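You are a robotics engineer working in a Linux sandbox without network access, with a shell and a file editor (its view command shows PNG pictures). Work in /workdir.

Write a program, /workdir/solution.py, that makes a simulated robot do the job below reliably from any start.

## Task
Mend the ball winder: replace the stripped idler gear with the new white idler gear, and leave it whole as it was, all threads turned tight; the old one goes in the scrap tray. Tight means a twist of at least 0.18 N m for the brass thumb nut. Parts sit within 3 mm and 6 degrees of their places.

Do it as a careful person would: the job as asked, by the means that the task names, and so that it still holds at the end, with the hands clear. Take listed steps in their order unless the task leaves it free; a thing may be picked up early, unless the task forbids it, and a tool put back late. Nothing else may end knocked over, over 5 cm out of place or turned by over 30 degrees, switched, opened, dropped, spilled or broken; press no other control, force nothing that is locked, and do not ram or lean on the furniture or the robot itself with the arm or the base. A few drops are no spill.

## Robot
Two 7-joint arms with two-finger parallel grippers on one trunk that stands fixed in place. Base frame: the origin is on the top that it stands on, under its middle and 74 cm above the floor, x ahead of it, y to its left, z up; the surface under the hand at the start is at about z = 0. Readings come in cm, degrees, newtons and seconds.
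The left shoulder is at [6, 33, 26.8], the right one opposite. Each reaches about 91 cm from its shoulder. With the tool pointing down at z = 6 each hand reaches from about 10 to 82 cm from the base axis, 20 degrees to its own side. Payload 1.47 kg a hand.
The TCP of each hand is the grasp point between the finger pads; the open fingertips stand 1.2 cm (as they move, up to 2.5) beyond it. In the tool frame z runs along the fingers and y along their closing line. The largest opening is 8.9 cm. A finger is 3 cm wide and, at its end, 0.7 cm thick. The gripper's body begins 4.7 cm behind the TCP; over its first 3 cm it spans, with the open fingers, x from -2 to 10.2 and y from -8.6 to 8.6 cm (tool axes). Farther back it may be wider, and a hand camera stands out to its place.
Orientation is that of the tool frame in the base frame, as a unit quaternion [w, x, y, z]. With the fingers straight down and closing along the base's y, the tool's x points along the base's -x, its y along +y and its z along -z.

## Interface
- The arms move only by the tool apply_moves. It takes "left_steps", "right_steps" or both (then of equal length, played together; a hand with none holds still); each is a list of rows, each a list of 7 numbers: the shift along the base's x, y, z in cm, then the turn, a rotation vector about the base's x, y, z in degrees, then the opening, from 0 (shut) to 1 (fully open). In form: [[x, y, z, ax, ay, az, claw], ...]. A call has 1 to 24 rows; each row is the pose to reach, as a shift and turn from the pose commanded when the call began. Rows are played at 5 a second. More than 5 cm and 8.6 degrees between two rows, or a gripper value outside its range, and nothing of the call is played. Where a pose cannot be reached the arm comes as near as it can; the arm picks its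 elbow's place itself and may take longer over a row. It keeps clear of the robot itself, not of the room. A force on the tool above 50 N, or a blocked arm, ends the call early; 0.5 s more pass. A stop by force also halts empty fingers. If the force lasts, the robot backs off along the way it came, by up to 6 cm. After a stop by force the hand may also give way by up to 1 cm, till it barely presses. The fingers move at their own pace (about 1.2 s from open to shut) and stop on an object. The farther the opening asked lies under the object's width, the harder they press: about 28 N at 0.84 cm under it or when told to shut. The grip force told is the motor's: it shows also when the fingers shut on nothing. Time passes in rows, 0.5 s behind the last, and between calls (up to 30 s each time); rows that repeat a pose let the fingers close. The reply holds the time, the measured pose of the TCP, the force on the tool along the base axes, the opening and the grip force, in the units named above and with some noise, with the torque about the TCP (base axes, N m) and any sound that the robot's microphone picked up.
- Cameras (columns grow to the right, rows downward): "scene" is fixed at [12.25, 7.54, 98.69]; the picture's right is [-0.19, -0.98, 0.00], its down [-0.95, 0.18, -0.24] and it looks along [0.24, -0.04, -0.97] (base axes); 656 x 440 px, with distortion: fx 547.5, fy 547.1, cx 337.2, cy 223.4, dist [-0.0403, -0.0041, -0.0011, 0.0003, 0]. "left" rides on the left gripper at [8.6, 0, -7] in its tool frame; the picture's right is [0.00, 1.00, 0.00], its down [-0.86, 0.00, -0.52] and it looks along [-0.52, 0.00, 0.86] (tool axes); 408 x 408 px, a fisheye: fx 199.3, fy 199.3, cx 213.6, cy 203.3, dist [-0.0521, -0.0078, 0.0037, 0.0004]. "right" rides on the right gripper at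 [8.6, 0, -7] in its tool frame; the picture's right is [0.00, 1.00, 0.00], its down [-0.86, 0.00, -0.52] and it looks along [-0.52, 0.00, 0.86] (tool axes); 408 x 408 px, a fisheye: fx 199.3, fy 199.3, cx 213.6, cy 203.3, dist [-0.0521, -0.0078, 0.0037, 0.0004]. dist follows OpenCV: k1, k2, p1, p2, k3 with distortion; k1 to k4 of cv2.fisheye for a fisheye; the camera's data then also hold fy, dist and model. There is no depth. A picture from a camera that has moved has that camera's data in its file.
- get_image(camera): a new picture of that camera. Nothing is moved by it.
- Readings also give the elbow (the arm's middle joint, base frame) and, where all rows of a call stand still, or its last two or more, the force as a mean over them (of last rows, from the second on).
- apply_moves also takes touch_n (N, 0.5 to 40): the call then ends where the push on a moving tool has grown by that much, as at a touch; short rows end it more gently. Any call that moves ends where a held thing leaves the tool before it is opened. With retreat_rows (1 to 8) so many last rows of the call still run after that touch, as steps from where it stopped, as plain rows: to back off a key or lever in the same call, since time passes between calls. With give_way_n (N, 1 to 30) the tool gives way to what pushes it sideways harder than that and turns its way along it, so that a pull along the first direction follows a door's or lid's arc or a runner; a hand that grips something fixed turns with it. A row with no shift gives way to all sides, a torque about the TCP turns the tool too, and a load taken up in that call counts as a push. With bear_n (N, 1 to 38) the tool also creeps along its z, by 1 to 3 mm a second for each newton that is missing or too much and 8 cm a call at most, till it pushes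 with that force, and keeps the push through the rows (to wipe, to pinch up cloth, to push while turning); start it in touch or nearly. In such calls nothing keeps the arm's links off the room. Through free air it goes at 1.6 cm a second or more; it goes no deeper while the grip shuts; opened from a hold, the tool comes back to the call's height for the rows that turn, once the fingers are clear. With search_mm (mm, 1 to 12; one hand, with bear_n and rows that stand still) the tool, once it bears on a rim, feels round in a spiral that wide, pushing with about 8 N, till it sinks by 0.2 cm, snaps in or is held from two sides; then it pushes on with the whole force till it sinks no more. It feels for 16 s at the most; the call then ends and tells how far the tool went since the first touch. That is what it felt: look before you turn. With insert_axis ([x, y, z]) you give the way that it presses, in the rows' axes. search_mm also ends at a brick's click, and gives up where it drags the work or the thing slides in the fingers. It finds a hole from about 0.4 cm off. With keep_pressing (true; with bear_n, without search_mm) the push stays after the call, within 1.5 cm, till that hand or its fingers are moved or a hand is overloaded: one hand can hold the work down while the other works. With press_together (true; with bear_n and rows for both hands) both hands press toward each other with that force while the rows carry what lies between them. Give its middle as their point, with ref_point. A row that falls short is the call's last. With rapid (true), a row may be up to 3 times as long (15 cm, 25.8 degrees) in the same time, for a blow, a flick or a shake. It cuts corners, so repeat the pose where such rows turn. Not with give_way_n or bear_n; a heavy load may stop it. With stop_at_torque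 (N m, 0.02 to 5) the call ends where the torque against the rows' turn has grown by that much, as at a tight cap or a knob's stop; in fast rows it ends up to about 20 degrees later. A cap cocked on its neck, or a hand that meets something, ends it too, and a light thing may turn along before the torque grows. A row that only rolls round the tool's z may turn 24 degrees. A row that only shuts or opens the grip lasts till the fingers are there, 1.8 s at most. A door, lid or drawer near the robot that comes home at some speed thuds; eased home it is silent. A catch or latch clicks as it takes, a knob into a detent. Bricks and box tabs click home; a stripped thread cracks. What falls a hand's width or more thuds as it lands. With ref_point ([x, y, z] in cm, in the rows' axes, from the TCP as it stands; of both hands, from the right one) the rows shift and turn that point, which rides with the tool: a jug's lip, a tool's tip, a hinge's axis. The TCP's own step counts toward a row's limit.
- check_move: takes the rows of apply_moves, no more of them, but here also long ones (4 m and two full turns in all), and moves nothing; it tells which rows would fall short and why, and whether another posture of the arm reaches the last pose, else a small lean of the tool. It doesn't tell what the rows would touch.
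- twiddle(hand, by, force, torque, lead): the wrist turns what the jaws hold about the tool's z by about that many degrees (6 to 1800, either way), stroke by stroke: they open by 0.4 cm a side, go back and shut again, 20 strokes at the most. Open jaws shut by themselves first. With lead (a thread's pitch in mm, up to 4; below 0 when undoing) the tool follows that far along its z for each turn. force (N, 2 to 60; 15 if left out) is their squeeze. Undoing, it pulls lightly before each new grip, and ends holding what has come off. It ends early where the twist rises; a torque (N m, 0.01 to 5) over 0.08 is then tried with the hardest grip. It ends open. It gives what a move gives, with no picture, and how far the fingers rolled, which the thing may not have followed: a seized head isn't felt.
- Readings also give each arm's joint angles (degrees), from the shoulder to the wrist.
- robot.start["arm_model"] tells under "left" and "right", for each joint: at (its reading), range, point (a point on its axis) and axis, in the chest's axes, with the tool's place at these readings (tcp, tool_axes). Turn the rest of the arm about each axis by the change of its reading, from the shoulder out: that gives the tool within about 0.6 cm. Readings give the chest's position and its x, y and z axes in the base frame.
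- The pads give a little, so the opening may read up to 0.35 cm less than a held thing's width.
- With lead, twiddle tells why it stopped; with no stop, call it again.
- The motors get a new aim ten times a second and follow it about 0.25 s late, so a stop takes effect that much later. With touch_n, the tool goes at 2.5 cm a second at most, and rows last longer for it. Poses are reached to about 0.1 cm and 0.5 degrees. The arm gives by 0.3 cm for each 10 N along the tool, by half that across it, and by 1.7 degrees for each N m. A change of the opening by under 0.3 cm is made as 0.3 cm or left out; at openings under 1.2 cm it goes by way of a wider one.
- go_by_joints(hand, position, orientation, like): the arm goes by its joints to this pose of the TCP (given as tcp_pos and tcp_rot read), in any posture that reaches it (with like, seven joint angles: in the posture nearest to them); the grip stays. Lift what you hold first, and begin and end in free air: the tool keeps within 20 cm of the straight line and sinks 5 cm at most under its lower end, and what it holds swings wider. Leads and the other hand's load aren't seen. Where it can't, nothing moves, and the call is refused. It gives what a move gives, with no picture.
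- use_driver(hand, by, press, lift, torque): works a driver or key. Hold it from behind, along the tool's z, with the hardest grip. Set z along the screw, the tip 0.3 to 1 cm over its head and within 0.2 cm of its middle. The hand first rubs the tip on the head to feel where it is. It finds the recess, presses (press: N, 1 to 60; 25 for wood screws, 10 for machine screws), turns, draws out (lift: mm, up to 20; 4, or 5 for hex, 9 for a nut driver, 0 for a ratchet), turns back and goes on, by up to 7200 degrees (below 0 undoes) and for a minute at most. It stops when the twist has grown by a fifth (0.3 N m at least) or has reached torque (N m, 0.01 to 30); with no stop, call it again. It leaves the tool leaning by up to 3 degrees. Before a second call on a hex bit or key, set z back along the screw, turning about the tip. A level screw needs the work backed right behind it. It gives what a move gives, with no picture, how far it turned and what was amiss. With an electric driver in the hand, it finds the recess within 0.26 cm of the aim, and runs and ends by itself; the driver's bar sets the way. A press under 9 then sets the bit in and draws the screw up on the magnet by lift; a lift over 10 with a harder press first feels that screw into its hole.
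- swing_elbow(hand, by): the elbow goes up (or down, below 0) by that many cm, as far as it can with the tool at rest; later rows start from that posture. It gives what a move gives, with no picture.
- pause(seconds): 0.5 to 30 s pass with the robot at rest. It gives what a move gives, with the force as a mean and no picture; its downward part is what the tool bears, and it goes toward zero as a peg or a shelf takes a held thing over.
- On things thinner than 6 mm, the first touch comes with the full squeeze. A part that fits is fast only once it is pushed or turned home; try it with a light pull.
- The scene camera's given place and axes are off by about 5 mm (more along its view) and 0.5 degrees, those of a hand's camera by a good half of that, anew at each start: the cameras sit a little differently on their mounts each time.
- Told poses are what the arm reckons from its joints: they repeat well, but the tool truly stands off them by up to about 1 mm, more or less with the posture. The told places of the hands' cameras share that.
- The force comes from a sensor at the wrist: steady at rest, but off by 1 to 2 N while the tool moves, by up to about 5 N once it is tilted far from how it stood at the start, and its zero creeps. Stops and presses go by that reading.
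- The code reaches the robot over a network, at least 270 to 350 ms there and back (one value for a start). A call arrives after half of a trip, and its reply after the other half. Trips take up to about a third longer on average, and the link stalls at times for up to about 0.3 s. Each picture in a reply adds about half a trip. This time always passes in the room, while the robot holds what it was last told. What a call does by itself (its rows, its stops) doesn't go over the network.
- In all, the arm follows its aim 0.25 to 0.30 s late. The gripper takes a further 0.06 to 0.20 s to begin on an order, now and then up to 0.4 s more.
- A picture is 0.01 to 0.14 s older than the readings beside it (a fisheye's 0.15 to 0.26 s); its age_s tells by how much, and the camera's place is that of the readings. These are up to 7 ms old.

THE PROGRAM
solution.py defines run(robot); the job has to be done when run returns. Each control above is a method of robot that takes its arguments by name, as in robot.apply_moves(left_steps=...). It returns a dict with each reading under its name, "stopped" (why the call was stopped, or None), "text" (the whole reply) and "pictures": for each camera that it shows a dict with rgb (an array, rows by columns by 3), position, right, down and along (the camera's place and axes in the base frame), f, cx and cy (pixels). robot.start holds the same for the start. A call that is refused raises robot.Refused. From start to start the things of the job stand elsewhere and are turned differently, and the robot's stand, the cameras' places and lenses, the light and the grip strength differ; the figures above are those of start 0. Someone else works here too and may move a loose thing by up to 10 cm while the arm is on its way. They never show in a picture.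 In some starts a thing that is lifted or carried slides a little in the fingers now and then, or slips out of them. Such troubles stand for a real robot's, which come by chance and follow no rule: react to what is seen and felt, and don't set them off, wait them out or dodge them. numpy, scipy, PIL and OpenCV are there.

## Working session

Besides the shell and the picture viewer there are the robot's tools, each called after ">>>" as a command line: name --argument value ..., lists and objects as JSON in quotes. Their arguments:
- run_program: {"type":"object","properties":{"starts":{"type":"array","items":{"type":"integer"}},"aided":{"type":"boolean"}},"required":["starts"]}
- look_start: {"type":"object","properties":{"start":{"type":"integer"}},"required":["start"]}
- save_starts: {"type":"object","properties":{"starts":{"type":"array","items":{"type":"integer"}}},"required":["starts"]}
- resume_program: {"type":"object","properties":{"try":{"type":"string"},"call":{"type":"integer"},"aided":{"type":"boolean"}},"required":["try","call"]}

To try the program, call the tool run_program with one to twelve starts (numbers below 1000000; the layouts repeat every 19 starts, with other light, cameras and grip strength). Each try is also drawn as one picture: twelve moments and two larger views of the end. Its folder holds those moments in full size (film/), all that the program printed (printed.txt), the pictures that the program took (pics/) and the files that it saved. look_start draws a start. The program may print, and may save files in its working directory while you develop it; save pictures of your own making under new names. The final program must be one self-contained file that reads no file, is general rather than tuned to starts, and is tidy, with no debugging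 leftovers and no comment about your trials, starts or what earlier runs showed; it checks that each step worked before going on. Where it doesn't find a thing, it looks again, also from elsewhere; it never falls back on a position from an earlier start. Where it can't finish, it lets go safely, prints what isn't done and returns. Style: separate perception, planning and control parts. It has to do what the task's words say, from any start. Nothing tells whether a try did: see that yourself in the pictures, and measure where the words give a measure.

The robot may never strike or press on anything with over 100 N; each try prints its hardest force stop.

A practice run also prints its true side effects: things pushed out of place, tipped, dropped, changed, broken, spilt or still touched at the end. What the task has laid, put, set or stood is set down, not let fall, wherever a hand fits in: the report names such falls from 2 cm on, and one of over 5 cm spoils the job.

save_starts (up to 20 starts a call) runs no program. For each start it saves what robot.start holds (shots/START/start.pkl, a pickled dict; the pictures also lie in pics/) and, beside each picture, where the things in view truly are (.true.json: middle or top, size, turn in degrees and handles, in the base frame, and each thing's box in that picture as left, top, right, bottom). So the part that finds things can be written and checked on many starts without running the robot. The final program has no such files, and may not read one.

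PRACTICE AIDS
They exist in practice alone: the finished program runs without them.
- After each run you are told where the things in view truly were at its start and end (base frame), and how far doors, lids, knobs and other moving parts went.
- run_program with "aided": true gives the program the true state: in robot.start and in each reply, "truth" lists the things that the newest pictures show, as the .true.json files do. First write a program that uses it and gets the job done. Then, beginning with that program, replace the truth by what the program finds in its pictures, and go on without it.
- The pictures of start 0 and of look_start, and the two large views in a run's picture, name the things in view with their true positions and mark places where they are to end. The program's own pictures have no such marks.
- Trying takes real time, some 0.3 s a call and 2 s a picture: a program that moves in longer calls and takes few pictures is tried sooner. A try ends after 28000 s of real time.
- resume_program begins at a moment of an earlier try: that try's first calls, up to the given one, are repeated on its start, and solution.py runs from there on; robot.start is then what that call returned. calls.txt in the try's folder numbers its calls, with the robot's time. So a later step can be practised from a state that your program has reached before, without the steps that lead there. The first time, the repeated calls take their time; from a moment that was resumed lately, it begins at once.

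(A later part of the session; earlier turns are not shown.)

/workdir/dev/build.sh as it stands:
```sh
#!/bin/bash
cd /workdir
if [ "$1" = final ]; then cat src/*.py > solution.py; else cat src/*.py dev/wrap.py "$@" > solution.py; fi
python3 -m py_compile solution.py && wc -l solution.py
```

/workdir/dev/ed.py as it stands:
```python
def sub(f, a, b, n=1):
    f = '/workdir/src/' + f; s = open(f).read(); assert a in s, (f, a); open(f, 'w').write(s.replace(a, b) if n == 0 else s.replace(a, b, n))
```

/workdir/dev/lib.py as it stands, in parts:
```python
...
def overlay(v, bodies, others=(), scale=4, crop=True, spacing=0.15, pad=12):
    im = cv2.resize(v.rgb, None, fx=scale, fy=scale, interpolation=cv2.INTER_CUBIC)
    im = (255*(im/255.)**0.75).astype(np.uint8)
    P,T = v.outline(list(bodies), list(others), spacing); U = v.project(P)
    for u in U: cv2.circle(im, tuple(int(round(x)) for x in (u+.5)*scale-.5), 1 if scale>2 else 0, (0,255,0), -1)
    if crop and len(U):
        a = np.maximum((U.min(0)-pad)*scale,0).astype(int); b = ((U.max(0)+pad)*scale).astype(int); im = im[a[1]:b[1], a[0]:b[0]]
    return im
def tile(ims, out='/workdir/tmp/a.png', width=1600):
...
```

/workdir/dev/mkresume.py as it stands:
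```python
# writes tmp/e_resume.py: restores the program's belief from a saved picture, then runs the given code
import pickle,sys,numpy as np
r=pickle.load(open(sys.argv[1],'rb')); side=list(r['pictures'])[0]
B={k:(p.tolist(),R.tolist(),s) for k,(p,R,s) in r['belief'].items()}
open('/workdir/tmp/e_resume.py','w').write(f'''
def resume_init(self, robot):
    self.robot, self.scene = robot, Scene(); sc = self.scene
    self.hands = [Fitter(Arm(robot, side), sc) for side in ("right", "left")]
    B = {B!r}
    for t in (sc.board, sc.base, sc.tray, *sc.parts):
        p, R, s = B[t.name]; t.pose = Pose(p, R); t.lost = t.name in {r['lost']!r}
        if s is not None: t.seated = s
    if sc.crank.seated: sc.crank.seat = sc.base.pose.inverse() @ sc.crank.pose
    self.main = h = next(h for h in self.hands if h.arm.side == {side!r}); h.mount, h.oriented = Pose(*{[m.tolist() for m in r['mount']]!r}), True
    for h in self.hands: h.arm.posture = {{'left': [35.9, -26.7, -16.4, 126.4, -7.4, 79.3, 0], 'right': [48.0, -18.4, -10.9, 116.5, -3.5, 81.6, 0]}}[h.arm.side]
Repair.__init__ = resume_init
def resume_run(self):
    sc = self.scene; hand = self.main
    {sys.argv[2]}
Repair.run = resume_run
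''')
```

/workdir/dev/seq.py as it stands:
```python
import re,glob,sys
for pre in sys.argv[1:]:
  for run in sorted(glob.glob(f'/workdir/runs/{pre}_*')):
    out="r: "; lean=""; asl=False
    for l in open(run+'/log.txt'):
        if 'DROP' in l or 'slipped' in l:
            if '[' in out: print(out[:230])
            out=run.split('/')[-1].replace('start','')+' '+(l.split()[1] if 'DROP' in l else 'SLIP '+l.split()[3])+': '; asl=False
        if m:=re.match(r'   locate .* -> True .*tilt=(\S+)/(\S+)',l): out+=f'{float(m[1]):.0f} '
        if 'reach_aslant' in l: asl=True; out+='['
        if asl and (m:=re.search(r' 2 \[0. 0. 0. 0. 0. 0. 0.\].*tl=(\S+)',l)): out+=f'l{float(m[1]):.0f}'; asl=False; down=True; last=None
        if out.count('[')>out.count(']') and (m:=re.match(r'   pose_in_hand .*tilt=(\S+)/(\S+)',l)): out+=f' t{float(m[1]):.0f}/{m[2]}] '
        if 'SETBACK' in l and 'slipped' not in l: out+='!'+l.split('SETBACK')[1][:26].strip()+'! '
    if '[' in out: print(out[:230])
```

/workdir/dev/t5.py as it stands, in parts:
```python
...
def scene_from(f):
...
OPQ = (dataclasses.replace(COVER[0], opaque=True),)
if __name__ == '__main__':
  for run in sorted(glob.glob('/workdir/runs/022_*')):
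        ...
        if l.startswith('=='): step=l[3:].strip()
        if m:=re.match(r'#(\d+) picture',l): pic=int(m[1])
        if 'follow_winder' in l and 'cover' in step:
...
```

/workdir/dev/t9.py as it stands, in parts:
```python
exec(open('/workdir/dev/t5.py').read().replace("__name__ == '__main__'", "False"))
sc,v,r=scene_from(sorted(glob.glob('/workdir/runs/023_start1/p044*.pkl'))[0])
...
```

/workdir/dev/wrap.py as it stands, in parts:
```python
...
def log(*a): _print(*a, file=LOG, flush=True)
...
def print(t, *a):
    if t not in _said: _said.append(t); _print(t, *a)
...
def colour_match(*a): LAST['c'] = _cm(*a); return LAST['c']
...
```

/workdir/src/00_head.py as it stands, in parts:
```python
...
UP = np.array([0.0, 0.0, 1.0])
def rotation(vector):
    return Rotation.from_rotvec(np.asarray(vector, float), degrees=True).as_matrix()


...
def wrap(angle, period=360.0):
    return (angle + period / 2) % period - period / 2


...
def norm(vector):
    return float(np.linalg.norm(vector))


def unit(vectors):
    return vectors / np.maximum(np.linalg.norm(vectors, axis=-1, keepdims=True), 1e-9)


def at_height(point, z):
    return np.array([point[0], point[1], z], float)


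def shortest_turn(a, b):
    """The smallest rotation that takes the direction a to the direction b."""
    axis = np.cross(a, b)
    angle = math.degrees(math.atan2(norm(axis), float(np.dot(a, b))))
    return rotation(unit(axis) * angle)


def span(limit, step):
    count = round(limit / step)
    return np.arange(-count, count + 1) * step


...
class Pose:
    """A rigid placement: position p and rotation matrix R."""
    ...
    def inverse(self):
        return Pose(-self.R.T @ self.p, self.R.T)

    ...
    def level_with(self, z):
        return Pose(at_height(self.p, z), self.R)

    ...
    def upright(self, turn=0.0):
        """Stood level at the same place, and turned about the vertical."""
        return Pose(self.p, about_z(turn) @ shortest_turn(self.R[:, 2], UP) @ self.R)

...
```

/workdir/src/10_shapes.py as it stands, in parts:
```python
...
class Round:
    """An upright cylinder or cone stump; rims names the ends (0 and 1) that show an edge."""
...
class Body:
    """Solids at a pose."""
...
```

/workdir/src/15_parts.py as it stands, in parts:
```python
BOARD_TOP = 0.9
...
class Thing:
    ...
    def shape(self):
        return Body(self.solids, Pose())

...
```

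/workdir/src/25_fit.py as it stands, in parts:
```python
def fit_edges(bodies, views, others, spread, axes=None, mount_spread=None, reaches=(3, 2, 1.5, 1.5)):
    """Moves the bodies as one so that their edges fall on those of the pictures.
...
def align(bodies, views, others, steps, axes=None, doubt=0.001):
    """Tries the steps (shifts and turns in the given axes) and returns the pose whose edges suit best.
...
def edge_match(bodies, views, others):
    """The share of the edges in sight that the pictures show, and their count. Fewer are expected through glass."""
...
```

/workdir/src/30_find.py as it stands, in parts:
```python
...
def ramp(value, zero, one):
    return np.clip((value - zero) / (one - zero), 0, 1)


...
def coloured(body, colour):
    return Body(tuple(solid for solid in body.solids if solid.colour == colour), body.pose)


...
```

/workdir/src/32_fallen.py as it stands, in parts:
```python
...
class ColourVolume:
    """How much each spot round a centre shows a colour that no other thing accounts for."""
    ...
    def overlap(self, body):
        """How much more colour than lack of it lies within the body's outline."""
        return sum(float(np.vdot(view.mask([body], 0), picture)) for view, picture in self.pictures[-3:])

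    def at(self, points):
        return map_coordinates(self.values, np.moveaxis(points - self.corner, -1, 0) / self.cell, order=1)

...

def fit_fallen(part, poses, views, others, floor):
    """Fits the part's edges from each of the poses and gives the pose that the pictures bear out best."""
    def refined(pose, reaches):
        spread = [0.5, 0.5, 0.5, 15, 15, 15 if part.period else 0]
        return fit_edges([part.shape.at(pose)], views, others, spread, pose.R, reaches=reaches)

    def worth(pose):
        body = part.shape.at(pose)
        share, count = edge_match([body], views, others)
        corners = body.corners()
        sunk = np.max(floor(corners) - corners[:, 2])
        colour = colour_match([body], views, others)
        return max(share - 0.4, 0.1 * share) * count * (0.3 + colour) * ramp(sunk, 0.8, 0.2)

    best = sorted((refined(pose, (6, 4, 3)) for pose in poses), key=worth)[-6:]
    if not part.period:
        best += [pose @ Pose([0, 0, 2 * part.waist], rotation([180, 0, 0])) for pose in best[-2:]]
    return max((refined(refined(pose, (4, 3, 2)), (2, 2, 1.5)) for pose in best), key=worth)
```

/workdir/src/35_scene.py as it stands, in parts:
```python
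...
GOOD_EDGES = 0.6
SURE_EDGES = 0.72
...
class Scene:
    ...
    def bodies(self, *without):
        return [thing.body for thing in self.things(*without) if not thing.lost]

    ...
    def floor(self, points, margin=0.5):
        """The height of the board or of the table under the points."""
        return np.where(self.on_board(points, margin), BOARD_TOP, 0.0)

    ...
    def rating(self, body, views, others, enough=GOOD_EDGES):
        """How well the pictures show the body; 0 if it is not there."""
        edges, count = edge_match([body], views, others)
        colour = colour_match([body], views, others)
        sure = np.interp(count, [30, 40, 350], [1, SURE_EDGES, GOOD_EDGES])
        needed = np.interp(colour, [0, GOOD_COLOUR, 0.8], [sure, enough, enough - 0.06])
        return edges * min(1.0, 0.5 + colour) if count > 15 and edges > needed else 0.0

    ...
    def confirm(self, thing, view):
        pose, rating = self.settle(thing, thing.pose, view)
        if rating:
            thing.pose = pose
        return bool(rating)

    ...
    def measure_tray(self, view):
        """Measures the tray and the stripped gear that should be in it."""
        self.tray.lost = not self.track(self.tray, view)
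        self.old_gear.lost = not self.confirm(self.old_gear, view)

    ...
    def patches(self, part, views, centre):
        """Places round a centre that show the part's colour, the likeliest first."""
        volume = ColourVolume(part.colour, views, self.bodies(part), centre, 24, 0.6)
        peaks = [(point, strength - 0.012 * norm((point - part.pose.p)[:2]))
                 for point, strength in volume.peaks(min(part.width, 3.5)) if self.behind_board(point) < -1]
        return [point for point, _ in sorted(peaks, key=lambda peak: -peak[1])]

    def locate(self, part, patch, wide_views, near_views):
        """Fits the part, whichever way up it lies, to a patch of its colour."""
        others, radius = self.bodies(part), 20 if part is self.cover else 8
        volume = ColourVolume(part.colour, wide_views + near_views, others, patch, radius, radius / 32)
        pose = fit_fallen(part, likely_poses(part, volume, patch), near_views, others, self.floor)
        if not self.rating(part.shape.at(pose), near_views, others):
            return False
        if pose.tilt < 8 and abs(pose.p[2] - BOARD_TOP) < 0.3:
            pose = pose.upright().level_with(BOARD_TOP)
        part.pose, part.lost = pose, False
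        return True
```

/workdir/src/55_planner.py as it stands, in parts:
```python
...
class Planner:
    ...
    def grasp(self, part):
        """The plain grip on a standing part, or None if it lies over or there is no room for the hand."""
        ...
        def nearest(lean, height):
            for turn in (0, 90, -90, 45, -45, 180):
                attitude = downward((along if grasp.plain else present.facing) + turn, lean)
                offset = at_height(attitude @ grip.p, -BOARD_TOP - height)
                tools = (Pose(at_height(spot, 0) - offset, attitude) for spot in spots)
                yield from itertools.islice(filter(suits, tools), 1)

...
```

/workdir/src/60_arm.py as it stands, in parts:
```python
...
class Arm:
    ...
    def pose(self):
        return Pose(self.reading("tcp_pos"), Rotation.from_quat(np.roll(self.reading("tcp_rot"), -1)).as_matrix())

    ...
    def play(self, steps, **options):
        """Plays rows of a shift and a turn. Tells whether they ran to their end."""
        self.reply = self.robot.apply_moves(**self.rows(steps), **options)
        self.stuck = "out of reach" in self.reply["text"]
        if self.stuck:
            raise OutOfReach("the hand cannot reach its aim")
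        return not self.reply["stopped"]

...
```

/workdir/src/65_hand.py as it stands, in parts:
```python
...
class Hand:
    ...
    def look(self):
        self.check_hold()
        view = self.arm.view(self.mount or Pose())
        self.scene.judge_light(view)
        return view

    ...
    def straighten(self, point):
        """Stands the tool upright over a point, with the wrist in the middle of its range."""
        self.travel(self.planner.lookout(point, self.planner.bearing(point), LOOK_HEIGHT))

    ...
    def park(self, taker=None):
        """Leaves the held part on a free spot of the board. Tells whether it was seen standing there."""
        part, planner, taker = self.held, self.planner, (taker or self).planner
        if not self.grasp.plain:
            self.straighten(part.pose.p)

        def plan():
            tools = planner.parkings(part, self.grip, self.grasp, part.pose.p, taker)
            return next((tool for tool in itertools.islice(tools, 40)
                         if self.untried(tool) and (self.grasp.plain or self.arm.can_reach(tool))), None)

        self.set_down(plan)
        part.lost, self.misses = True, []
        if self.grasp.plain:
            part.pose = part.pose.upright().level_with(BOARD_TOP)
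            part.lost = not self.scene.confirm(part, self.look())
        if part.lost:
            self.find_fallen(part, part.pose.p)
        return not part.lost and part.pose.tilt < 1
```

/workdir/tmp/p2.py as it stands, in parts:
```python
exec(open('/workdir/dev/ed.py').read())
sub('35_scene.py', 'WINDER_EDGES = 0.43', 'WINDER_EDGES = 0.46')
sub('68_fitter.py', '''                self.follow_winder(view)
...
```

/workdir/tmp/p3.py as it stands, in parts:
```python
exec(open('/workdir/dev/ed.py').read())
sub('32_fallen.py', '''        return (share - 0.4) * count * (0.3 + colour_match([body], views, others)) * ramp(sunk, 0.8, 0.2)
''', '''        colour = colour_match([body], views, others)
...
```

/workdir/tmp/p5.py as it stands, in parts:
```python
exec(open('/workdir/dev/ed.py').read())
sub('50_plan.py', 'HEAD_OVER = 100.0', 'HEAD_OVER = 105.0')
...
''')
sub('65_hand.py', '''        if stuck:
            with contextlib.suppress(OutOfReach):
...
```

```bash
cd /workdir; sed -i 's/^    out=.*lean=.*/    out="r: "; lean=""; asl=False/' dev/seq.py; python3 dev/seq.py 024; grep -B6 "stopped on its way" runs/024_start1/log.txt | cut -c1-300; grep -B8 "slipped" runs/024_start1/log.txt | cut -c1-260
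```

```text
r: 179 [l35 t105/105] 84 [l5 t14/154] 179 [l45 t104/105] 89 [l55 t8/10] 0 [l15 t75/75] 80 [l60 t150/20] 0 [l15!the fingers missed the nu! 0 [l15 t75/75] 79 [l60 t149/20] 0 
024_1 nut: [l15 t76/75] !the hand was stopped on i! !the hand was stopped on i! !the hand was stopped on i! 79 [l60 t149/20] 0 [l15 t75/75] 79 [l60 t149/20] 0 [l15 t75/75] 79 
024_1 nut: [l0 t19/150] 179 [l45
024_1 SLIP nut: 179 [l40 t104/105] 81 [l5 t9/156] 179 [l35 t104/105] 91 [l15 t16/16] 0 [l15 t75/75] 81 [l60 t150/20] 0 [l15 t74/74] 89 [l0 t148/150] 179 
024_1 nut: [l45 t104/105] 80 [l5 t14/163] 179 [l35 t99/105] 91 [l15 t16/15] 0 
#356 r t=1814 20 [-0.04  0.02 -1.72  0.06  0.16  0.01  0.  ] {'touch_n': 3.0} p=[31.09  1.73  3.45] f=53.7 tl=60.1 F=[0.2 0.4 0.8] T=0.06 o=2.59 j7=47 stopped in row 11 (right hand): the force on the tool changed by as much as was asked; the commanded pose now lies on the row's line, as far along as
#357 r t=1816 4 [0. 0. 0. 0. 0. 0. 0.]  p=[31.08  1.73  3.45] f=53.7 tl=60.1 F=[-0.1  0.1  0.4] T=0.07 o=2.59 j7=47 
#358 r t=1818 2 [0.   0.   0.   0.   0.   0.   0.42]  p=[31.08  1.73  3.45] f=53.8 tl=59.6 F=[0.  0.1 0.1] T=0.08 o=3.67 j7=47 
#359 r t=1820 4 [0.   0.   4.   0.   0.   0.   0.42]  p=[31.05  1.69  7.47] f=53.8 tl=59.6 F=[-0.2  0.   0.1] T=0.05 o=3.67 j7=45 
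  > find_fallen right ['nut by the cone', '']
#360 r t=1823 8 [ 0.    0.   11.03  0.    0.    0.    0.42]  p=[31.1   1.74 15.85] f=53.7 tl=59.6 F=[-0.2  0.1  0.2] T=0.04 o=3.67 j7=7 stopped in row 8 (right hand): the arm was blocked (arm near the robot's body); the commanded pose is now the measured one
!! SETBACK the hand was stopped on its way
== flip
  > survey right []
#361 r t=1824 2 [0.   0.   2.65 0.   0.   0.   0.42]  p=[31.09  1.75 15.83] f=53.7 tl=59.6 F=[-0.1  0.   0. ] T=0.06 o=3.67 j7=7 stopped in row 2 (right hand): the arm was blocked (arm near the robot's body); the commanded pose is now the measured one
!! SETBACK the hand was stopped on its way
== flip
  > survey right []
#362 r t=1825 2 [0.   0.   2.67 0.   0.   0.   0.42]  p=[31.1   1.74 15.81] f=53.7 tl=59.5 F=[-0.1  0.   0. ] T=0.07 o=3.67 j7=8 stopped in row 1 (right hand): the arm was blocked (arm near the robot's body); the commanded pose is now the measured one
!! SETBACK the hand was stopped on its way
  > park right ['']
#566 r t=2371 1 [0.   0.   1.23 0.   0.   0.   0.  ]  p=[30.41  1.76  6.04] f=-15.3 tl=45.3 F=[-0.2  0.3 -0.4] T=-0.03 o=2.59 j7=143 
#567 r t=2374 6 [ 0.01  0.    5.96 12.37 43.56 -0.19  0.  ]  p=[30.43  1.8  12.04] f=-15.1 tl=0.2 F=[-0.3  0.3 -0.4] T=0.01 o=2.59 j7=70 
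#568 r t=2376 9 [ 0.85 -0.23 -0.04  0.11 -0.22 68.88  0.  ]  p=[31.31  1.54 12.  ] f=53.7 tl=0.3 F=[-0.3  0.3 -0.3] T=0.02 o=2.59 j7=0 
#569 check_move every row is in reach
#570 r t=2378 1 [ 0.74  0.23  0.   -0.31  0.1   0.    0.  ]  p=[32.1   1.77 11.94] f=53.7 tl=0.2 F=[-0.4  0.3  0. ] T=0.01 o=2.59 j7=0 
#571 r t=2380 4 [ -0.05  -0.    -5.02 -24.09  17.54   0.03   0.  ]  p=[32.06  1.84  8.68] f=53.8 tl=20.5 F=[-0.1  0.1  0.4] T=-0.01 o=0.0 j7=5 stopped in row 3 (right hand): the held thing left the tool; the commanded pose is now the measured one
#572 r t=2381 4 [0. 0. 0. 0. 0. 0. 0.]  p=[32.06  1.84  8.68] f=53.8 tl=20.5 F=[-0.4  0.4  0.2] T=0.02 o=0.0 j7=5 
!! SETBACK the nut by the cone slipped out of the fingers
```

```bash
cd /workdir && cat > dev/t10.py <<'EOF'
exec(open('/workdir/dev/t5.py').read().replace("__name__ == '__main__'", "False"))
def nut_cases(pre):
  out=[]
  for run in sorted(glob.glob(f'/workdir/runs/{pre}_*')):
    pics=[]
    for l in open(run+'/log.txt'):
        if m:=re.match(r'#(\d+) picture',l): pics.append(f'{run}/p{int(m[1]):04d}.pkl')
        if m:=re.match(r'   locate (.*) -> True .*err=\[(.*)\] .*tilt=(\S+)/(\S+) e=(\S+)',l): out.append((m[1],pics[-6:],float(m[3]),m[4],m[5],m[2]))
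  return out
if __name__=='__main__':
  ims=[]
  for name,pics,t,tt,e,err in nut_cases('024'):
    if not 70<t<110: continue
    L=[scene_from(f) for f in pics]; sc=L[-1][0]; V=[l[1] for l in L]; part=next(p for p in sc.parts if p.name==name)
    patch=sc.patches(part,V[:3],part.pose.p)[0]; sc.locate(part,patch,V[:3],V[3:]); others=sc.bodies(part); pose=part.pose
    q=pose@Pose([0,0,2*part.waist],rotation([180,0,0])); ax=unit(at_height(q.R[:,2],0)); q=Pose(at_height(q([0,0,1.]),BOARD_TOP+1.27)-ax,shortest_turn(q.R[:,2],ax)@q.R)
    for r in ((4,3,2),(2,2,1.5)): q=fit_edges([part.shape.at(q)],V[3:],others,[.5,.5,.5,15,15,0],q.R,reaches=r)
    print(t,tt,e,err,'|',*['%.0f %.2f/%d c%.2f'%(p.tilt,*edge_match([part.shape.at(p)],V[3:],others),colour_match([part.shape.at(p)],V[3:],others)) for p in (pose,q)])
    if t<85 and len(ims)<12:
        for p in (pose,q): ims+=[overlay(v,[part.shape.at(p)],others,scale=5,pad=8) for v in V[3:]]
  tile(ims,width=1650)
EOF
python3 dev/t10.py
```

```text
83.9 90 0.71/314 -0.04  0.21 -0.04 | 84 0.71/314 c0.78 96 0.72/282 c0.83
88.9 90 0.79/280  0.03 -0.17 -0.09 | 89 0.79/280 c0.81 82 0.65/288 c0.80
79.9 90 0.71/297 -0.15 -0.25  0.04 | 80 0.71/297 c0.78 103 0.65/285 c0.82
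79.4 90 0.72/308 -0.13 -0.3   0.04 | 79 0.72/308 c0.78 101 0.64/284 c0.81
78.7 90 0.72/317 -0.06 -0.29  0.02 | 79 0.72/317 c0.79 102 0.66/288 c0.81
79.2 90 0.74/292 -0.06 -0.32 -0.05 | 79 0.74/293 c0.79 103 0.70/285 c0.81
79.3 90 0.70/314 -0.08 -0.34  0.02 | 79 0.70/314 c0.80 102 0.66/288 c0.83
81.4 90 0.71/294 -0.06 -0.29 -0.05 | 81 0.71/295 c0.79 100 0.68/284 c0.82
90.8 90 0.73/291  0.04 -0.1  -0.09 | 91 0.73/291 c0.85 89 0.64/280 c0.82
80.7 90 0.70/293  0.   -0.32  0.05 | 81 0.70/293 c0.79 102 0.65/286 c0.81
88.9 90 0.76/279  0.   -0.2  -0.12 | 80 0.73/285 c0.79 103 0.66/286 c0.79
79.7 90 0.76/290 -0.05 -0.26 -0.1  | 80 0.76/290 c0.78 102 0.71/286 c0.80
91.2 90 0.72/291  0.04 -0.07 -0.06 | 91 0.70/289 c0.81 89 0.61/279 c0.76
```

View /workdir/tmp/a.png

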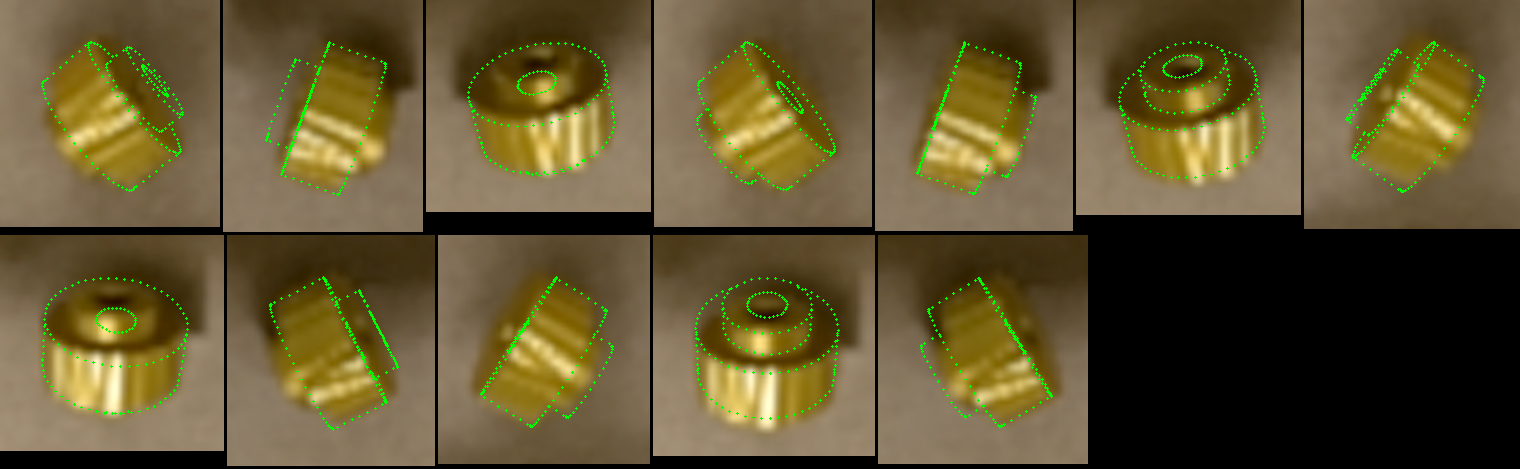

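```bash
cd /workdir && cat > dev/t11.py <<'EOF'
exec(open('/workdir/dev/t10.py').read().replace("__name__=='__main__'", "False"))
C=[]
for name,pics,t,tt,e,err in nut_cases('024')+nut_cases('023'):
    if 'nut' not in name or tt!='90': continue
    L=[scene_from(f) for f in pics]; sc=L[-1][0]; V=[l[1] for l in L]; part=next(p for p in sc.parts if p.name==name)
    patch=sc.patches(part,V[:3],part.pose.p)[0]
    if not sc.locate(part,patch,V[:3],V[3:]): continue
    tr=min((x for x in V[-1].truth if 'thumb' in x['name'] and 'centre' in x),key=lambda x:norm(np.array(x['centre'])-part.pose.p))
    C.append((sc,part,V,patch,tr))
print(tr); pickle.dump([(c[1].pose.p,c[1].pose.R) for c in C],open('/workdir/tmp/nutposes.pkl','wb'))
def twins(sc,part,V,solids):
    out=[]
    for s in (1,-1):
        ax=s*unit(at_height(part.pose.R[:,2],0)); q=Pose(at_height(part.pose([0,0,1.]),BOARD_TOP+1.27)-ax*.95,np.c_[UP,np.cross(ax,UP),ax])
        for r in ((4,3,2),(2,2,1.5)): q=fit_edges([Body(solids,q)],V[3:],[],[.1,.5,.5,15,.01,0],q.R,reaches=r)
        out.append(Body(solids,q))
    return out
vols=[ColourVolume('brass',V,sc.bodies(part),patch,1,.5) for sc,part,V,patch,tr in C]
for split,top,hub,head in [(.47,1.55,.78,1.27),(.35,1.55,.78,1.27),(.4,1.6,.78,1.27),(.3,1.55,.78,1.27),(.4,1.6,.7,1.27),(.4,1.6,.85,1.27),(.4,1.6,.78,1.32),(.4,1.7,.78,1.27)]:
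    solids=(Round(0,split,hub,bore=.35,colour='brass'),Round(split,top,head,bore=.35,colour='brass')); rows=[]
    for (sc,part,V,patch,tr),vol in zip(C,vols):
        T=sorted(twins(sc,part,V,solids),key=lambda b:norm(b.pose([0,0,.8])-tr['centre']))
        rows.append([*(edge_match([b],V[3:],[])[0] for b in T),*(vol.overlap(b) for b in T)])
    rows=np.array(rows); print(split,top,hub,head,rows.mean(axis=0),'edge wins',(rows[:,0]>rows[:,1]).sum(),'overlap wins',(rows[:,2]>rows[:,3]).sum(),'of',len(rows), np.sort(rows[:,2]/rows[:,3])[:4], np.sort(rows[:,0]-rows[:,1])[:4])
EOF
python3 dev/t11.py
```

```text
{'name': 'brass thumb nut', 'centre': [25.5, -7.7, 2.1], 'size': [2.6, 2.6, 1.6], 'yaw': 177.0, 'tilt': 90, 'foot_top_z': [0.4, 3.8]}
0.47 1.55 0.78 1.27 [  0.74   0.61 738.77 642.73] edge wins 19 overlap wins 19 of 19 [1.1  1.11 1.11 1.12] [0.05 0.09 0.09 0.1 ]
0.35 1.55 0.78 1.27 [  0.72   0.62 721.25 658.59] edge wins 19 overlap wins 19 of 19 [1.06 1.07 1.08 1.08] [0.03 0.04 0.05 0.05]
0.4 1.6 0.78 1.27 [  0.73   0.59 720.71 655.73] edge wins 19 overlap wins 19 of 19 [1.06 1.06 1.07 1.07] [0.02 0.06 0.09 0.09]
0.3 1.55 0.78 1.27 [  0.66   0.6  711.49 677.61] edge wins 17 overlap wins 19 of 19 [1.02 1.02 1.03 1.03] [-0.02 -0.    0.04  0.05]
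0.4 1.6 0.7 1.27 [  0.73   0.6  723.43 660.7 ] edge wins 19 overlap wins 19 of 19 [1.05 1.06 1.06 1.06] [0.04 0.07 0.08 0.08]
0.4 1.6 0.85 1.27 [  0.71   0.59 711.87 644.34] edge wins 19 overlap wins 19 of 19 [1.05 1.08 1.08 1.08] [0.04 0.05 0.07 0.07]
0.4 1.6 0.78 1.32 [  0.69   0.56 698.03 645.08] edge wins 19 overlap wins 19 of 19 [1.04 1.04 1.05 1.05] [0.04 0.07 0.08 0.08]
0.4 1.7 0.78 1.27 [  0.64   0.56 684.54 664.86] edge wins 19 overlap wins 16 of 19 [0.96 0.99 0.99 1.  ] [0.01 0.01 0.02 0.02]
```

```bash
cd /workdir && cat > tmp/p6.py <<'EOF'
exec(open('/workdir/dev/ed.py').read())
sub('32_fallen.py', '''def fit_fallen(part, poses, views, others, floor):
''', '''def fit_fallen(part, volume, poses, views, others, floor):
''')
sub('32_fallen.py', '''    return max((refined(refined(pose, (4, 3, 2)), (2, 2, 1.5)) for pose in best), key=worth)
''', '''    best = [refined(refined(pose, (4, 3, 2)), (2, 2, 1.5)) for pose in best]
    overlaps = np.array([max(volume.overlap(coloured(part.shape.at(pose), part.colour)), 1) for pose in best])
    weights = ramp(overlaps / overlaps.max(), 0.8, 1) + 0.2
    return best[np.argmax(weights * [worth(pose) for pose in best])]
''')
sub('35_scene.py', 'fit_fallen(part, likely_poses', 'fit_fallen(part, volume, likely_poses')
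EOF
python3 tmp/p6.py; cat > dev/t12.py <<'EOF'
exec(open('/workdir/dev/t10.py').read().replace("__name__=='__main__'", "False"))
from multiprocessing import Pool
MID={'con':[0,0,4.35],'cra':[-1.4,0,2.4],'cov':[0,0,.8],'nut':[0,0,.8],'whi':[0,0,1.05],'str':[0,0,1.05]}
NM={'con':'cone','cra':'crank','cov':'cover','nut':'thumb','whi':'white','str':'stripped'}
def one(c):
    name,pics,t,tt,e,err=c
    L=[scene_from(f) for f in pics]; sc=L[-1][0]; V=[l[1] for l in L]; part=next(p for p in sc.parts if p.name==name)
    aim=V[-1].hand.pose.p; P=sc.patches(part,V[:3],part.pose.p)
    if not P: return name[:3],'no patch',tt
    patch=min(P,key=lambda p:norm((p-aim)[:2]))
    ok=sc.locate(part,patch,V[:3],V[3:]); m=part.pose(MID[name[:3]])
    tr=min((x for x in V[-1].truth if NM[name[:3]] in x['name'] and 'centre' in x),key=lambda x:norm(np.array(x['centre'])-m))
    return name[:3],ok,round(part.pose.tilt),tt,t,round(norm(m-tr['centre']),2),pics[-1][14:]
C=[c for c in nut_cases('024')+nut_cases('023') if c[3] not in ('None',) and eval(sys.argv[1])]
R=Pool(2).map(one,C,1); bad=[r for r in R if r[1] is not True or abs(r[2]-float(r[3]))>7 or r[5]>.33]
print(len(R),len(bad)); [print(*r) for r in bad]
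EOF
timeout 570 python3 dev/t12.py "'nut' in c[0] and c[3] not in ('0','180')"
```

```text
25 9
nut True 80 90 79.9 0.3 024_start1/p0189.pkl
nut True 79 90 79.4 0.33 024_start1/p0280.pkl
nut True 79 90 78.7 0.3 024_start1/p0384.pkl
nut True 79 90 79.2 0.32 024_start1/p0455.pkl
nut True 79 90 79.3 0.35 024_start1/p0525.pkl
nut True 80 90 81.4 0.26 024_start1/p0622.pkl
nut True 80 90 80.7 0.32 024_start1/p0756.pkl
nut True 80 90 88.9 0.42 024_start1/p0824.pkl
nut True 80 90 79.7 0.28 024_start1/p0892.pkl
```

```bash
cd /workdir && cat > tmp/p7.py <<'EOF'
exec(open('/workdir/dev/ed.py').read())
sub('32_fallen.py', '''    best = sorted((refined(pose, (6, 4, 3)) for pose in poses), key=worth)[-6:]
    if not part.period:
        best += [pose @ Pose([0, 0, 2 * part.waist], rotation([180, 0, 0])) for pose in best[-2:]]
    best = [refined(refined(pose, (4, 3, 2)), (2, 2, 1.5)) for pose in best]
''', '''    def on_its_side(pose):
        waist, axis = Pose(part.waist * UP), pose.R[:, 2]
        flat = Pose(pose(waist.p), shortest_turn(axis, unit(at_height(axis, 0))) @ pose.R) @ waist.inverse()
        return fit_edges([part.shape.at(flat)], views, others, [0.5, 0.5, 0.5, 0, 0, 15], reaches=(4, 3, 2, 2, 1.5))

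    best, lying = sorted((refined(pose, (6, 4, 3)) for pose in poses), key=worth)[-6:], []
    if not part.period:
        best += [pose @ Pose(2 * part.waist * UP, rotation([180, 0, 0])) for pose in best[-2:]]
        lying = [on_its_side(pose) for pose in best[-4:] if abs(pose.tilt - 90) < 20]
    best = lying + [refined(refined(pose, (4, 3, 2)), (2, 2, 1.5)) for pose in best]
''')
sub('65_hand.py', '''        part.lost, self.misses = True, []
        if self.grasp.plain:
            part.pose = part.pose.upright().level_with(BOARD_TOP)
            part.lost = not self.scene.confirm(part, self.look())
''', '''        part.lost, self.misses = True, []
        if self.grasp.plain:
            part.pose = part.pose.upright().level_with(BOARD_TOP)
            part.lost = not self.scene.confirm(part, self.look())
        else:
            self.straighten(part.pose.p)
''')
sub('60_arm.py', '''        self.stuck = "out of reach" in self.reply["text"]
        if self.stuck:
''', '''        self.stuck = any(words in self.reply["text"] for words in ("out of reach", "arm near the robot"))
        if self.stuck:
''')
EOF
python3 tmp/p7.py; grep -h "blocked" runs/0*/log.txt | grep -o "the arm was blocked[^;]*" | sort | uniq -c; timeout 570 python3 dev/t12.py "'nut' in c[0] and c[3] not in ('0','180')"
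```

```text
      1 the arm was blocked
      3 the arm was blocked (arm near the robot's body)
      2 the arm was blocked (forearm on something outside)
      1 the arm was blocked (hand on something outside)
25 0
```

```bash
cd /workdir && timeout 578 python3 dev/t12.py "'nut' not in c[0]"
```

```text
51 5
con False 90 102 101.7 0.64 023_start1/p0070.pkl
whi True 62 32 29.4 0.94 023_start10/p0615.pkl
con True 94 102 102.6 12.41 023_start2/p0115.pkl
con True 9 0 9.0 0.33 023_start35/p0117.pkl
con no patch 94
```

```bash
cd /workdir && cat > dev/t13.py <<'EOF'
exec(open('/workdir/dev/t10.py').read().replace("__name__=='__main__'", "False"))
src=open('/workdir/src/32_fallen.py').read().replace("    return best[np.argmax(","    for p,o in zip(best,overlaps): print('   ',p.p,'t%.0f w%.1f o%.0f'%(p.tilt,worth(p),o),'%.2f/%d'%edge_match([part.shape.at(p)],views,others))\n    return best[np.argmax(")
exec(src)
ims=[]
for name,pics,t,tt,e,err in nut_cases('023'):
    if not any(k in pics[-1] for k in sys.argv[1:]): continue
    L=[scene_from(f) for f in pics]; sc=L[-1][0]; V=[l[1] for l in L]; part=next(p for p in sc.parts if p.name==name)
    aim=V[-1].hand.pose.p; P=sc.patches(part,V[:3],part.pose.p); patch=min(P,key=lambda p:norm((p-aim)[:2]))
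    print(pics[-1],name,t,tt,e,aim,patch); ok=sc.locate(part,patch,V[:3],V[3:]); print(ok,part.pose.tilt)
    ims+=[overlay(v,[part.body],sc.bodies(part),scale=2.5,pad=14) for v in V[3:]]
tile(ims)
EOF
python3 dev/t13.py start1/p0070 start10/p0615 start35/p0117
```

```text
/workdir/runs/023_start1/p0070.pkl cone 101.7 102 0.73/620 [ 29.52 -53.97  12.99] [ 29.38 -53.89   3.  ]
    [ 31.45 -49.65   2.96] t90 w0.0 o2711 0.38/649
    [ 27.7  -59.63   3.14] t90 w2.8 o1854 0.23/643
    [ 27.07 -49.35   5.2 ] t119 w0.0 o1426 0.23/616
    [ 31.85 -51.51   7.36] t151 w0.0 o1146 0.23/559
    [ 25.82 -56.28   2.77] t97 w0.0 o1048 0.21/632
    [ 32.66 -55.46   5.27] t116 w2.2 o846 0.29/686
    [ 28.53 -57.87   5.18] t115 w1.8 o2211 0.28/616
    [ 31.07 -49.42   3.93] t101 w30.0 o3063 0.45/626
    [ 31.46 -48.52   0.85] t69 w0.0 o2289 0.30/630
    [ 28.01 -59.4    2.35] t81 w0.0 o1977 0.29/632
False 90.12497499775722
/workdir/runs/023_start10/p0615.pkl white gear 29.4 32 0.84/373 [ 36.89 -45.1   10.99] [ 36.85 -45.25   2.4 ]
    [ 37.07 -45.26   2.09] t54 w51.2 o360 0.59/391
    [ 36.8  -45.08   1.7 ] t3 w59.2 o203 0.60/402
    [ 36.8  -45.31   2.26] t62 w57.9 o466 0.60/386
    [ 36.6  -45.07   1.71] t29 w123.3 o221 0.84/373
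    [ 36.6  -45.07   1.71] t29 w127.1 o225 0.84/374
    [ 36.59 -45.07   1.71] t29 w123.8 o228 0.83/373
    [ 37.03 -45.13   2.53] t152 w20.0 o214 0.68/267
    [ 37.03 -45.13   2.51] t152 w17.3 o207 0.67/273
True 61.77341983164407
/workdir/runs/023_start35/p0117.pkl cone 9.0 0 0.65/615 [36.09 36.01 17.07] [36.01 35.98  7.8 ]
    [33.7  32.48  3.47] t84 w16.5 o298 0.31/669
    [32.76 37.58  3.87] t91 w17.5 o598 0.32/657
    [37.7  35.86  0.88] t25 w34.3 o534 0.52/616
    [35.24 36.07  1.15] t11 w24.5 o899 0.44/618
    [35.3  35.2   1.13] t12 w23.5 o827 0.44/613
    [37.03 35.9   0.8 ] t9 w116.7 o1046 0.65/615
    [36.77 36.2  11.21] t169 w8.4 o1 0.20/520
    [34.21 35.41 10.84] t154 w9.7 o1 0.23/544
True 9.031691792929799
```

View /workdir/tmp/a.png

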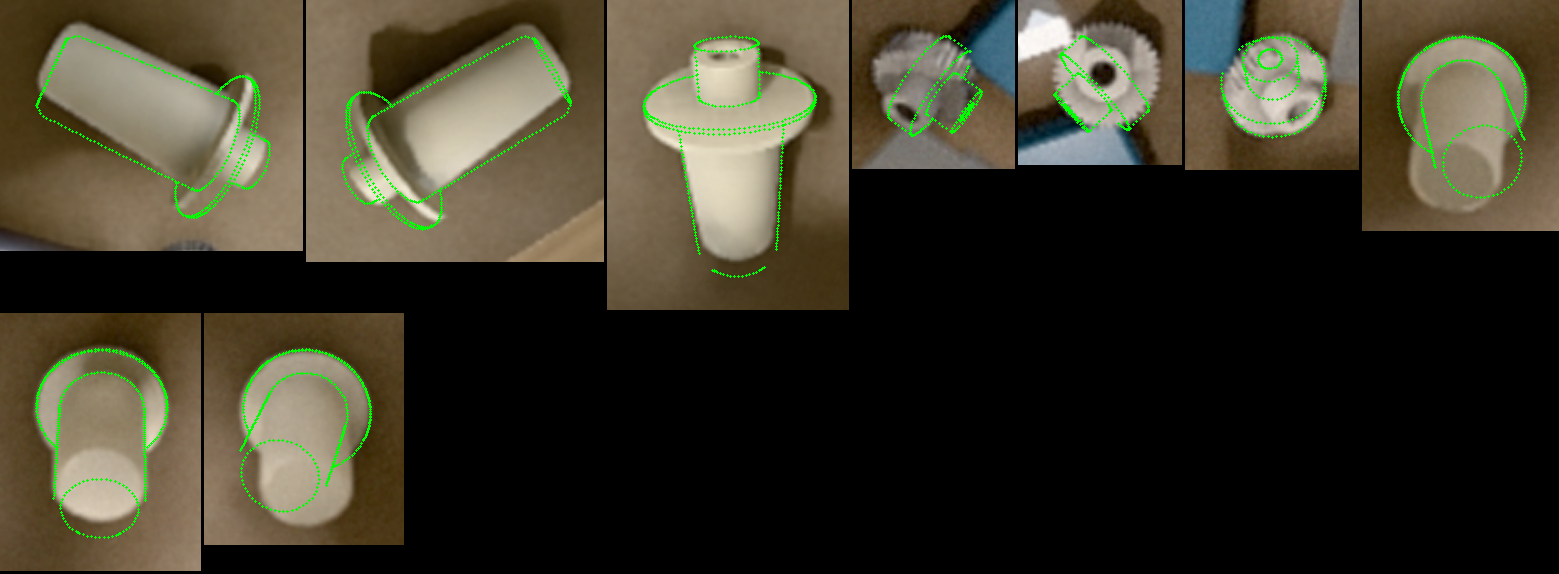

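```bash
cd /workdir && python3 - <<'EOF'
s=open('src/32_fallen.py').read()
i=s.index('def fit_fallen')
s=s[:i]+'''def fit_fallen(part, poses, views, others, floor):
    """Fits the part's edges from each of the poses and gives the pose that the pictures bear out best."""
    waist = Pose(part.waist * UP)

    def refined(pose, *rounds):
        spread = [0.5, 0.5, 0.5, 15, 15, 15 if part.period else 0]
        for reaches in rounds:
            pose = fit_edges([part.shape.at(pose)], views, others, spread, pose.R, reaches=reaches)
        return pose

    def squared(pose):
        """The fit with the part flat on its foot, its side or its head, whichever is nearest."""
        axis, tilt = pose.R[:, 2], math.radians(90 * round(pose.tilt / 90))
        turn = shortest_turn(axis, math.sin(tilt) * unit(at_height(axis, 0)) + math.cos(tilt) * UP)
        pose = Pose(pose(waist.p), turn @ pose.R) @ waist.inverse()
        pose = align([part.shape.at(pose)], views, others, [span(0.8, 0.2)] * 2 + [span(0.4, 0.2)] + [[0]] * 3)
        return fit_edges([part.shape.at(pose)], views, others, [0.5, 0.5, 0.5, 0, 0, 15])

    def worth(pose):
        body = part.shape.at(pose)
        share, count = edge_match([body], views, others)
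        corners = body.corners()
        sunk = np.max(floor(corners) - corners[:, 2])
        colour = colour_match([body], views, others)
        return max(share - 0.4, 0.1 * share) * count * (0.3 + colour) * ramp(sunk, 0.8, 0.2)

    rough = [refined(pose, (6, 4, 3)) for pose in poses]
    best = sorted((refined(pose, (6, 4, 3)) for pose in rough[:3] + sorted(rough[3:], key=worth)[-6:]), key=worth)[-5:]
    if not part.period:
        best += [pose @ waist @ Pose(R=rotation([180, 0, 0])) @ waist.inverse() for pose in best[-2:]]
    flat = [squared(pose) for pose in best[3:] if abs(wrap(pose.tilt, 90)) < 20]
    return max(flat + [refined(pose, (4, 3, 2), (2, 2, 1.5)) for pose in best], key=worth)


'''
open('src/32_fallen.py','w').write(s)
s=open('src/35_scene.py').read().replace('fit_fallen(part, volume, likely_poses','fit_fallen(part, likely_poses'); open('src/35_scene.py','w').write(s)
EOF
(python3 dev/t12.py "True" > tmp/t12.txt 2>&1; python3 dev/t2.py > tmp/t2.txt 2>&1; echo done >> tmp/t2.txt) &
sleep 570; cat tmp/t12.txt
```

```text
(no output)
```

```bash
cd /workdir && for i in $(seq 56); do grep -q done tmp/t2.txt 2>/dev/null && break; sleep 10; done; cat tmp/t12.txt tmp/t2.txt
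```

```text
cat: tmp/t2.txt: No such file or directory
```

```bash
cd /workdir && ps aux | grep t12 | head; cat tmp/t12.txt tmp/t2.txt
```

```text
agent     7024  0.0  0.0   4320  2696 ?        S    01:30   0:00 grep t12
cat: tmp/t2.txt: No such file or directory
```

```bash
cd /workdir && for i in $(seq 56); do grep -q done tmp/t2.txt 2>/dev/null && break; sleep 10; done; cat tmp/t12.txt tmp/t2.txt
```

```text
142 4
nut True 79 90 78.7 0.29 024_start1/p0384.pkl
nut True 80 90 79.7 0.28 024_start1/p0892.pkl
con True 94 102 102.6 12.39 023_start2/p0115.pkl
con no patch 94
41 42
2 nut r1 True t=0/0 err=0.08 e=0.90 15s
done
```

```bash
cd /workdir && sed -i 's/^src=open.*$//; s/^exec(src)//' dev/t13.py && sed -i 's/scale=2.5,pad=14/scale=1.3,crop=False,spacing=.3/' dev/t13.py && python3 dev/t13.py start2/p0115; grep -E "locate cone|patches cone" runs/023_start2/log.txt | cut -c1-220
```

```text
/workdir/runs/023_start2/p0115.pkl cone 102.6 102 0.76/656 [25.61 24.18 12.92] [38.42 -3.83  0.  ]
True 94.39611463995395
   patches cone -> [array([54.62,  1.57,  7.2 ]), array([54.62,  7.57,  7.8 ]), array([32.42, 14.77,  4.8 ])] [34.82  1.57  0.9 ] err=[ 15.35 -22.66   2.35] dyaw=0.0 tilt=30.5/102 e=0.81/635 cpu=1.5
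   locate cone -> False [34.82  1.57  0.9 ] err=[ 15.35 -22.66   2.35] dyaw=0.0 tilt=30.5/102 e=0.40/638 cpu=11.5
   locate cone -> False [34.82  1.57  0.9 ] err=[ 15.35 -22.66   2.35] dyaw=0.0 tilt=30.5/102 e=0.41/633 cpu=11.2
   locate cone -> False [34.82  1.57  0.9 ] err=[ 15.35 -22.66   2.35] dyaw=0.0 tilt=30.5/102 e=0.41/305 cpu=10.1
   patches cone -> [array([52.94, -3.27,  7.8 ]), array([38.54,  9.33,  3.  ]), array([55.94, 11.73,  7.8 ]), array([18.14, 24.93,  3.  ]), array([30.74, 20.13,  0.  ])] [34.82  1.57  0.9 ] err=[ 15.35 -22.66   2.35] dya
   locate cone -> False [34.82  1.57  0.9 ] err=[ 15.35 -22.66   2.35] dyaw=0.0 tilt=30.5/102 e=0.44/626 cpu=8.8
   locate cone -> False [34.82  1.57  0.9 ] err=[ 15.35 -22.66   2.35] dyaw=0.0 tilt=30.5/102 e=0.27/426 cpu=10.0
   locate cone -> False [34.82  1.57  0.9 ] err=[ 15.35 -22.66   2.35] dyaw=0.0 tilt=30.5/102 e=0.38/667 cpu=11.9
   patches cone -> [array([38.53,  1.93,  4.2 ])] [34.82  1.57  0.9 ] err=[ 15.35 -22.66   2.35] dyaw=0.0 tilt=30.5/102 e=0.38/667 cpu=1.6
   locate cone -> False [34.82  1.57  0.9 ] err=[ 15.35 -22.66   2.35] dyaw=0.0 tilt=30.5/102 e=0.32/421 cpu=9.7
   patches cone -> [array([17.55, 28.13,  3.6 ])] [34.82  1.57  0.9 ] err=[ 15.35 -22.66   2.35] dyaw=0.0 tilt=30.5/102 e=0.32/421 cpu=1.5
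   locate cone -> True [17.42 30.26  3.3 ] err=[0.02 0.01 0.05] dyaw=0.0 tilt=102.6/102 e=0.76/656 cpu=10.3
   patches cone -> [array([26.6 , 28.05,  9.  ]), array([ 9.8 , 36.45,  0.  ]), array([ 6.8 , 28.05,  0.6 ])] [26.6  28.05  0.94] err=[-0.07 -0.02 -0.01] dyaw=0.0 tilt=2.5/0 e=0.90/126 cpu=1.3
   locate cone -> True [26.62 28.    0.9 ] err=[ 0.02  0.1  -0.05] dyaw=0.0 tilt=0.0/0 e=0.87/617 cpu=10.7
```

View /workdir/tmp/a.png

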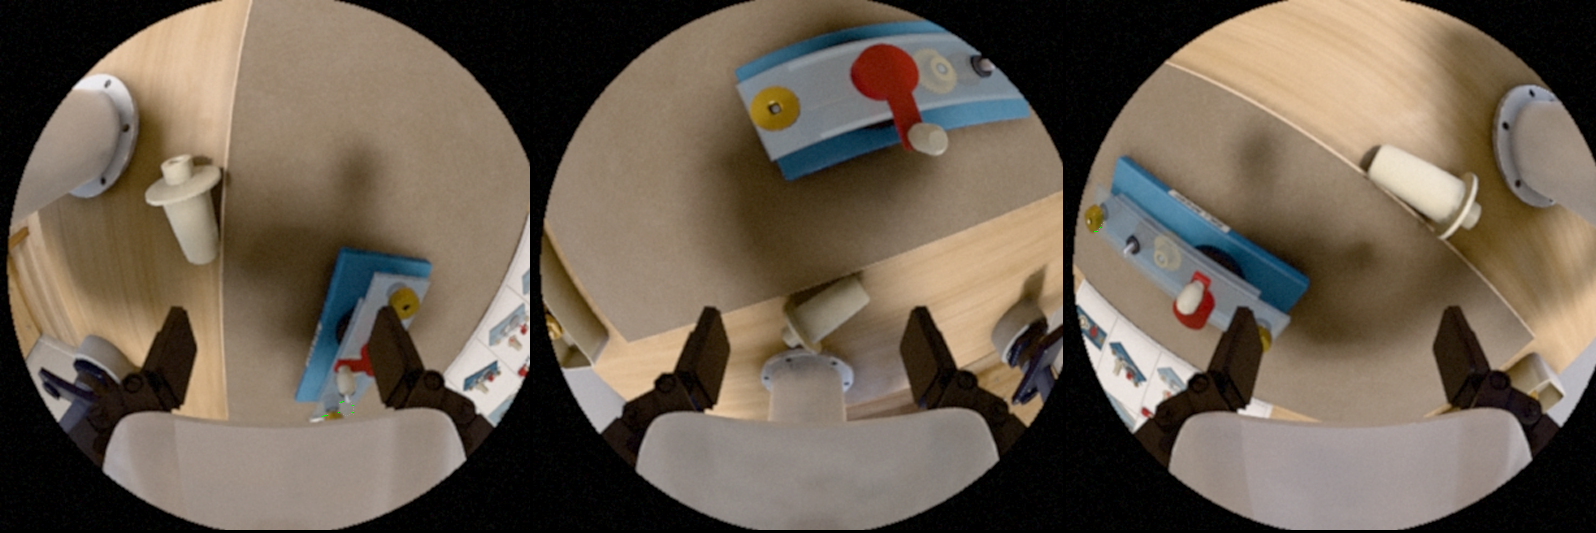

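```bash
cd /workdir && cat > tmp/p8.py <<'EOF'
exec(open('/workdir/dev/ed.py').read())
sub('35_scene.py', '''        sure = np.interp(count, [30, 40, 350], [1, SURE_EDGES, GOOD_EDGES])
''', '''        if count < 30 * len(views) - 15:
            return 0.0
        sure = np.interp(count, [30, 40, 350], [1, SURE_EDGES, GOOD_EDGES])
''')
sub('35_scene.py', 'if count > 15 and edges > needed else 0.0', 'if edges > needed else 0.0')
EOF
python3 tmp/p8.py; python3 dev/mkresume.py runs/023_start37/p0054.pkl 'self.attempt("stand", self.take_off, sc.cone); self.attempt("fit", self.fit, sc.cone); [self.attempt("clear", self.clear, h) for h in self.hands]' && dev/build.sh tmp/e_resume.py
```

```text
2322 solution.py
```

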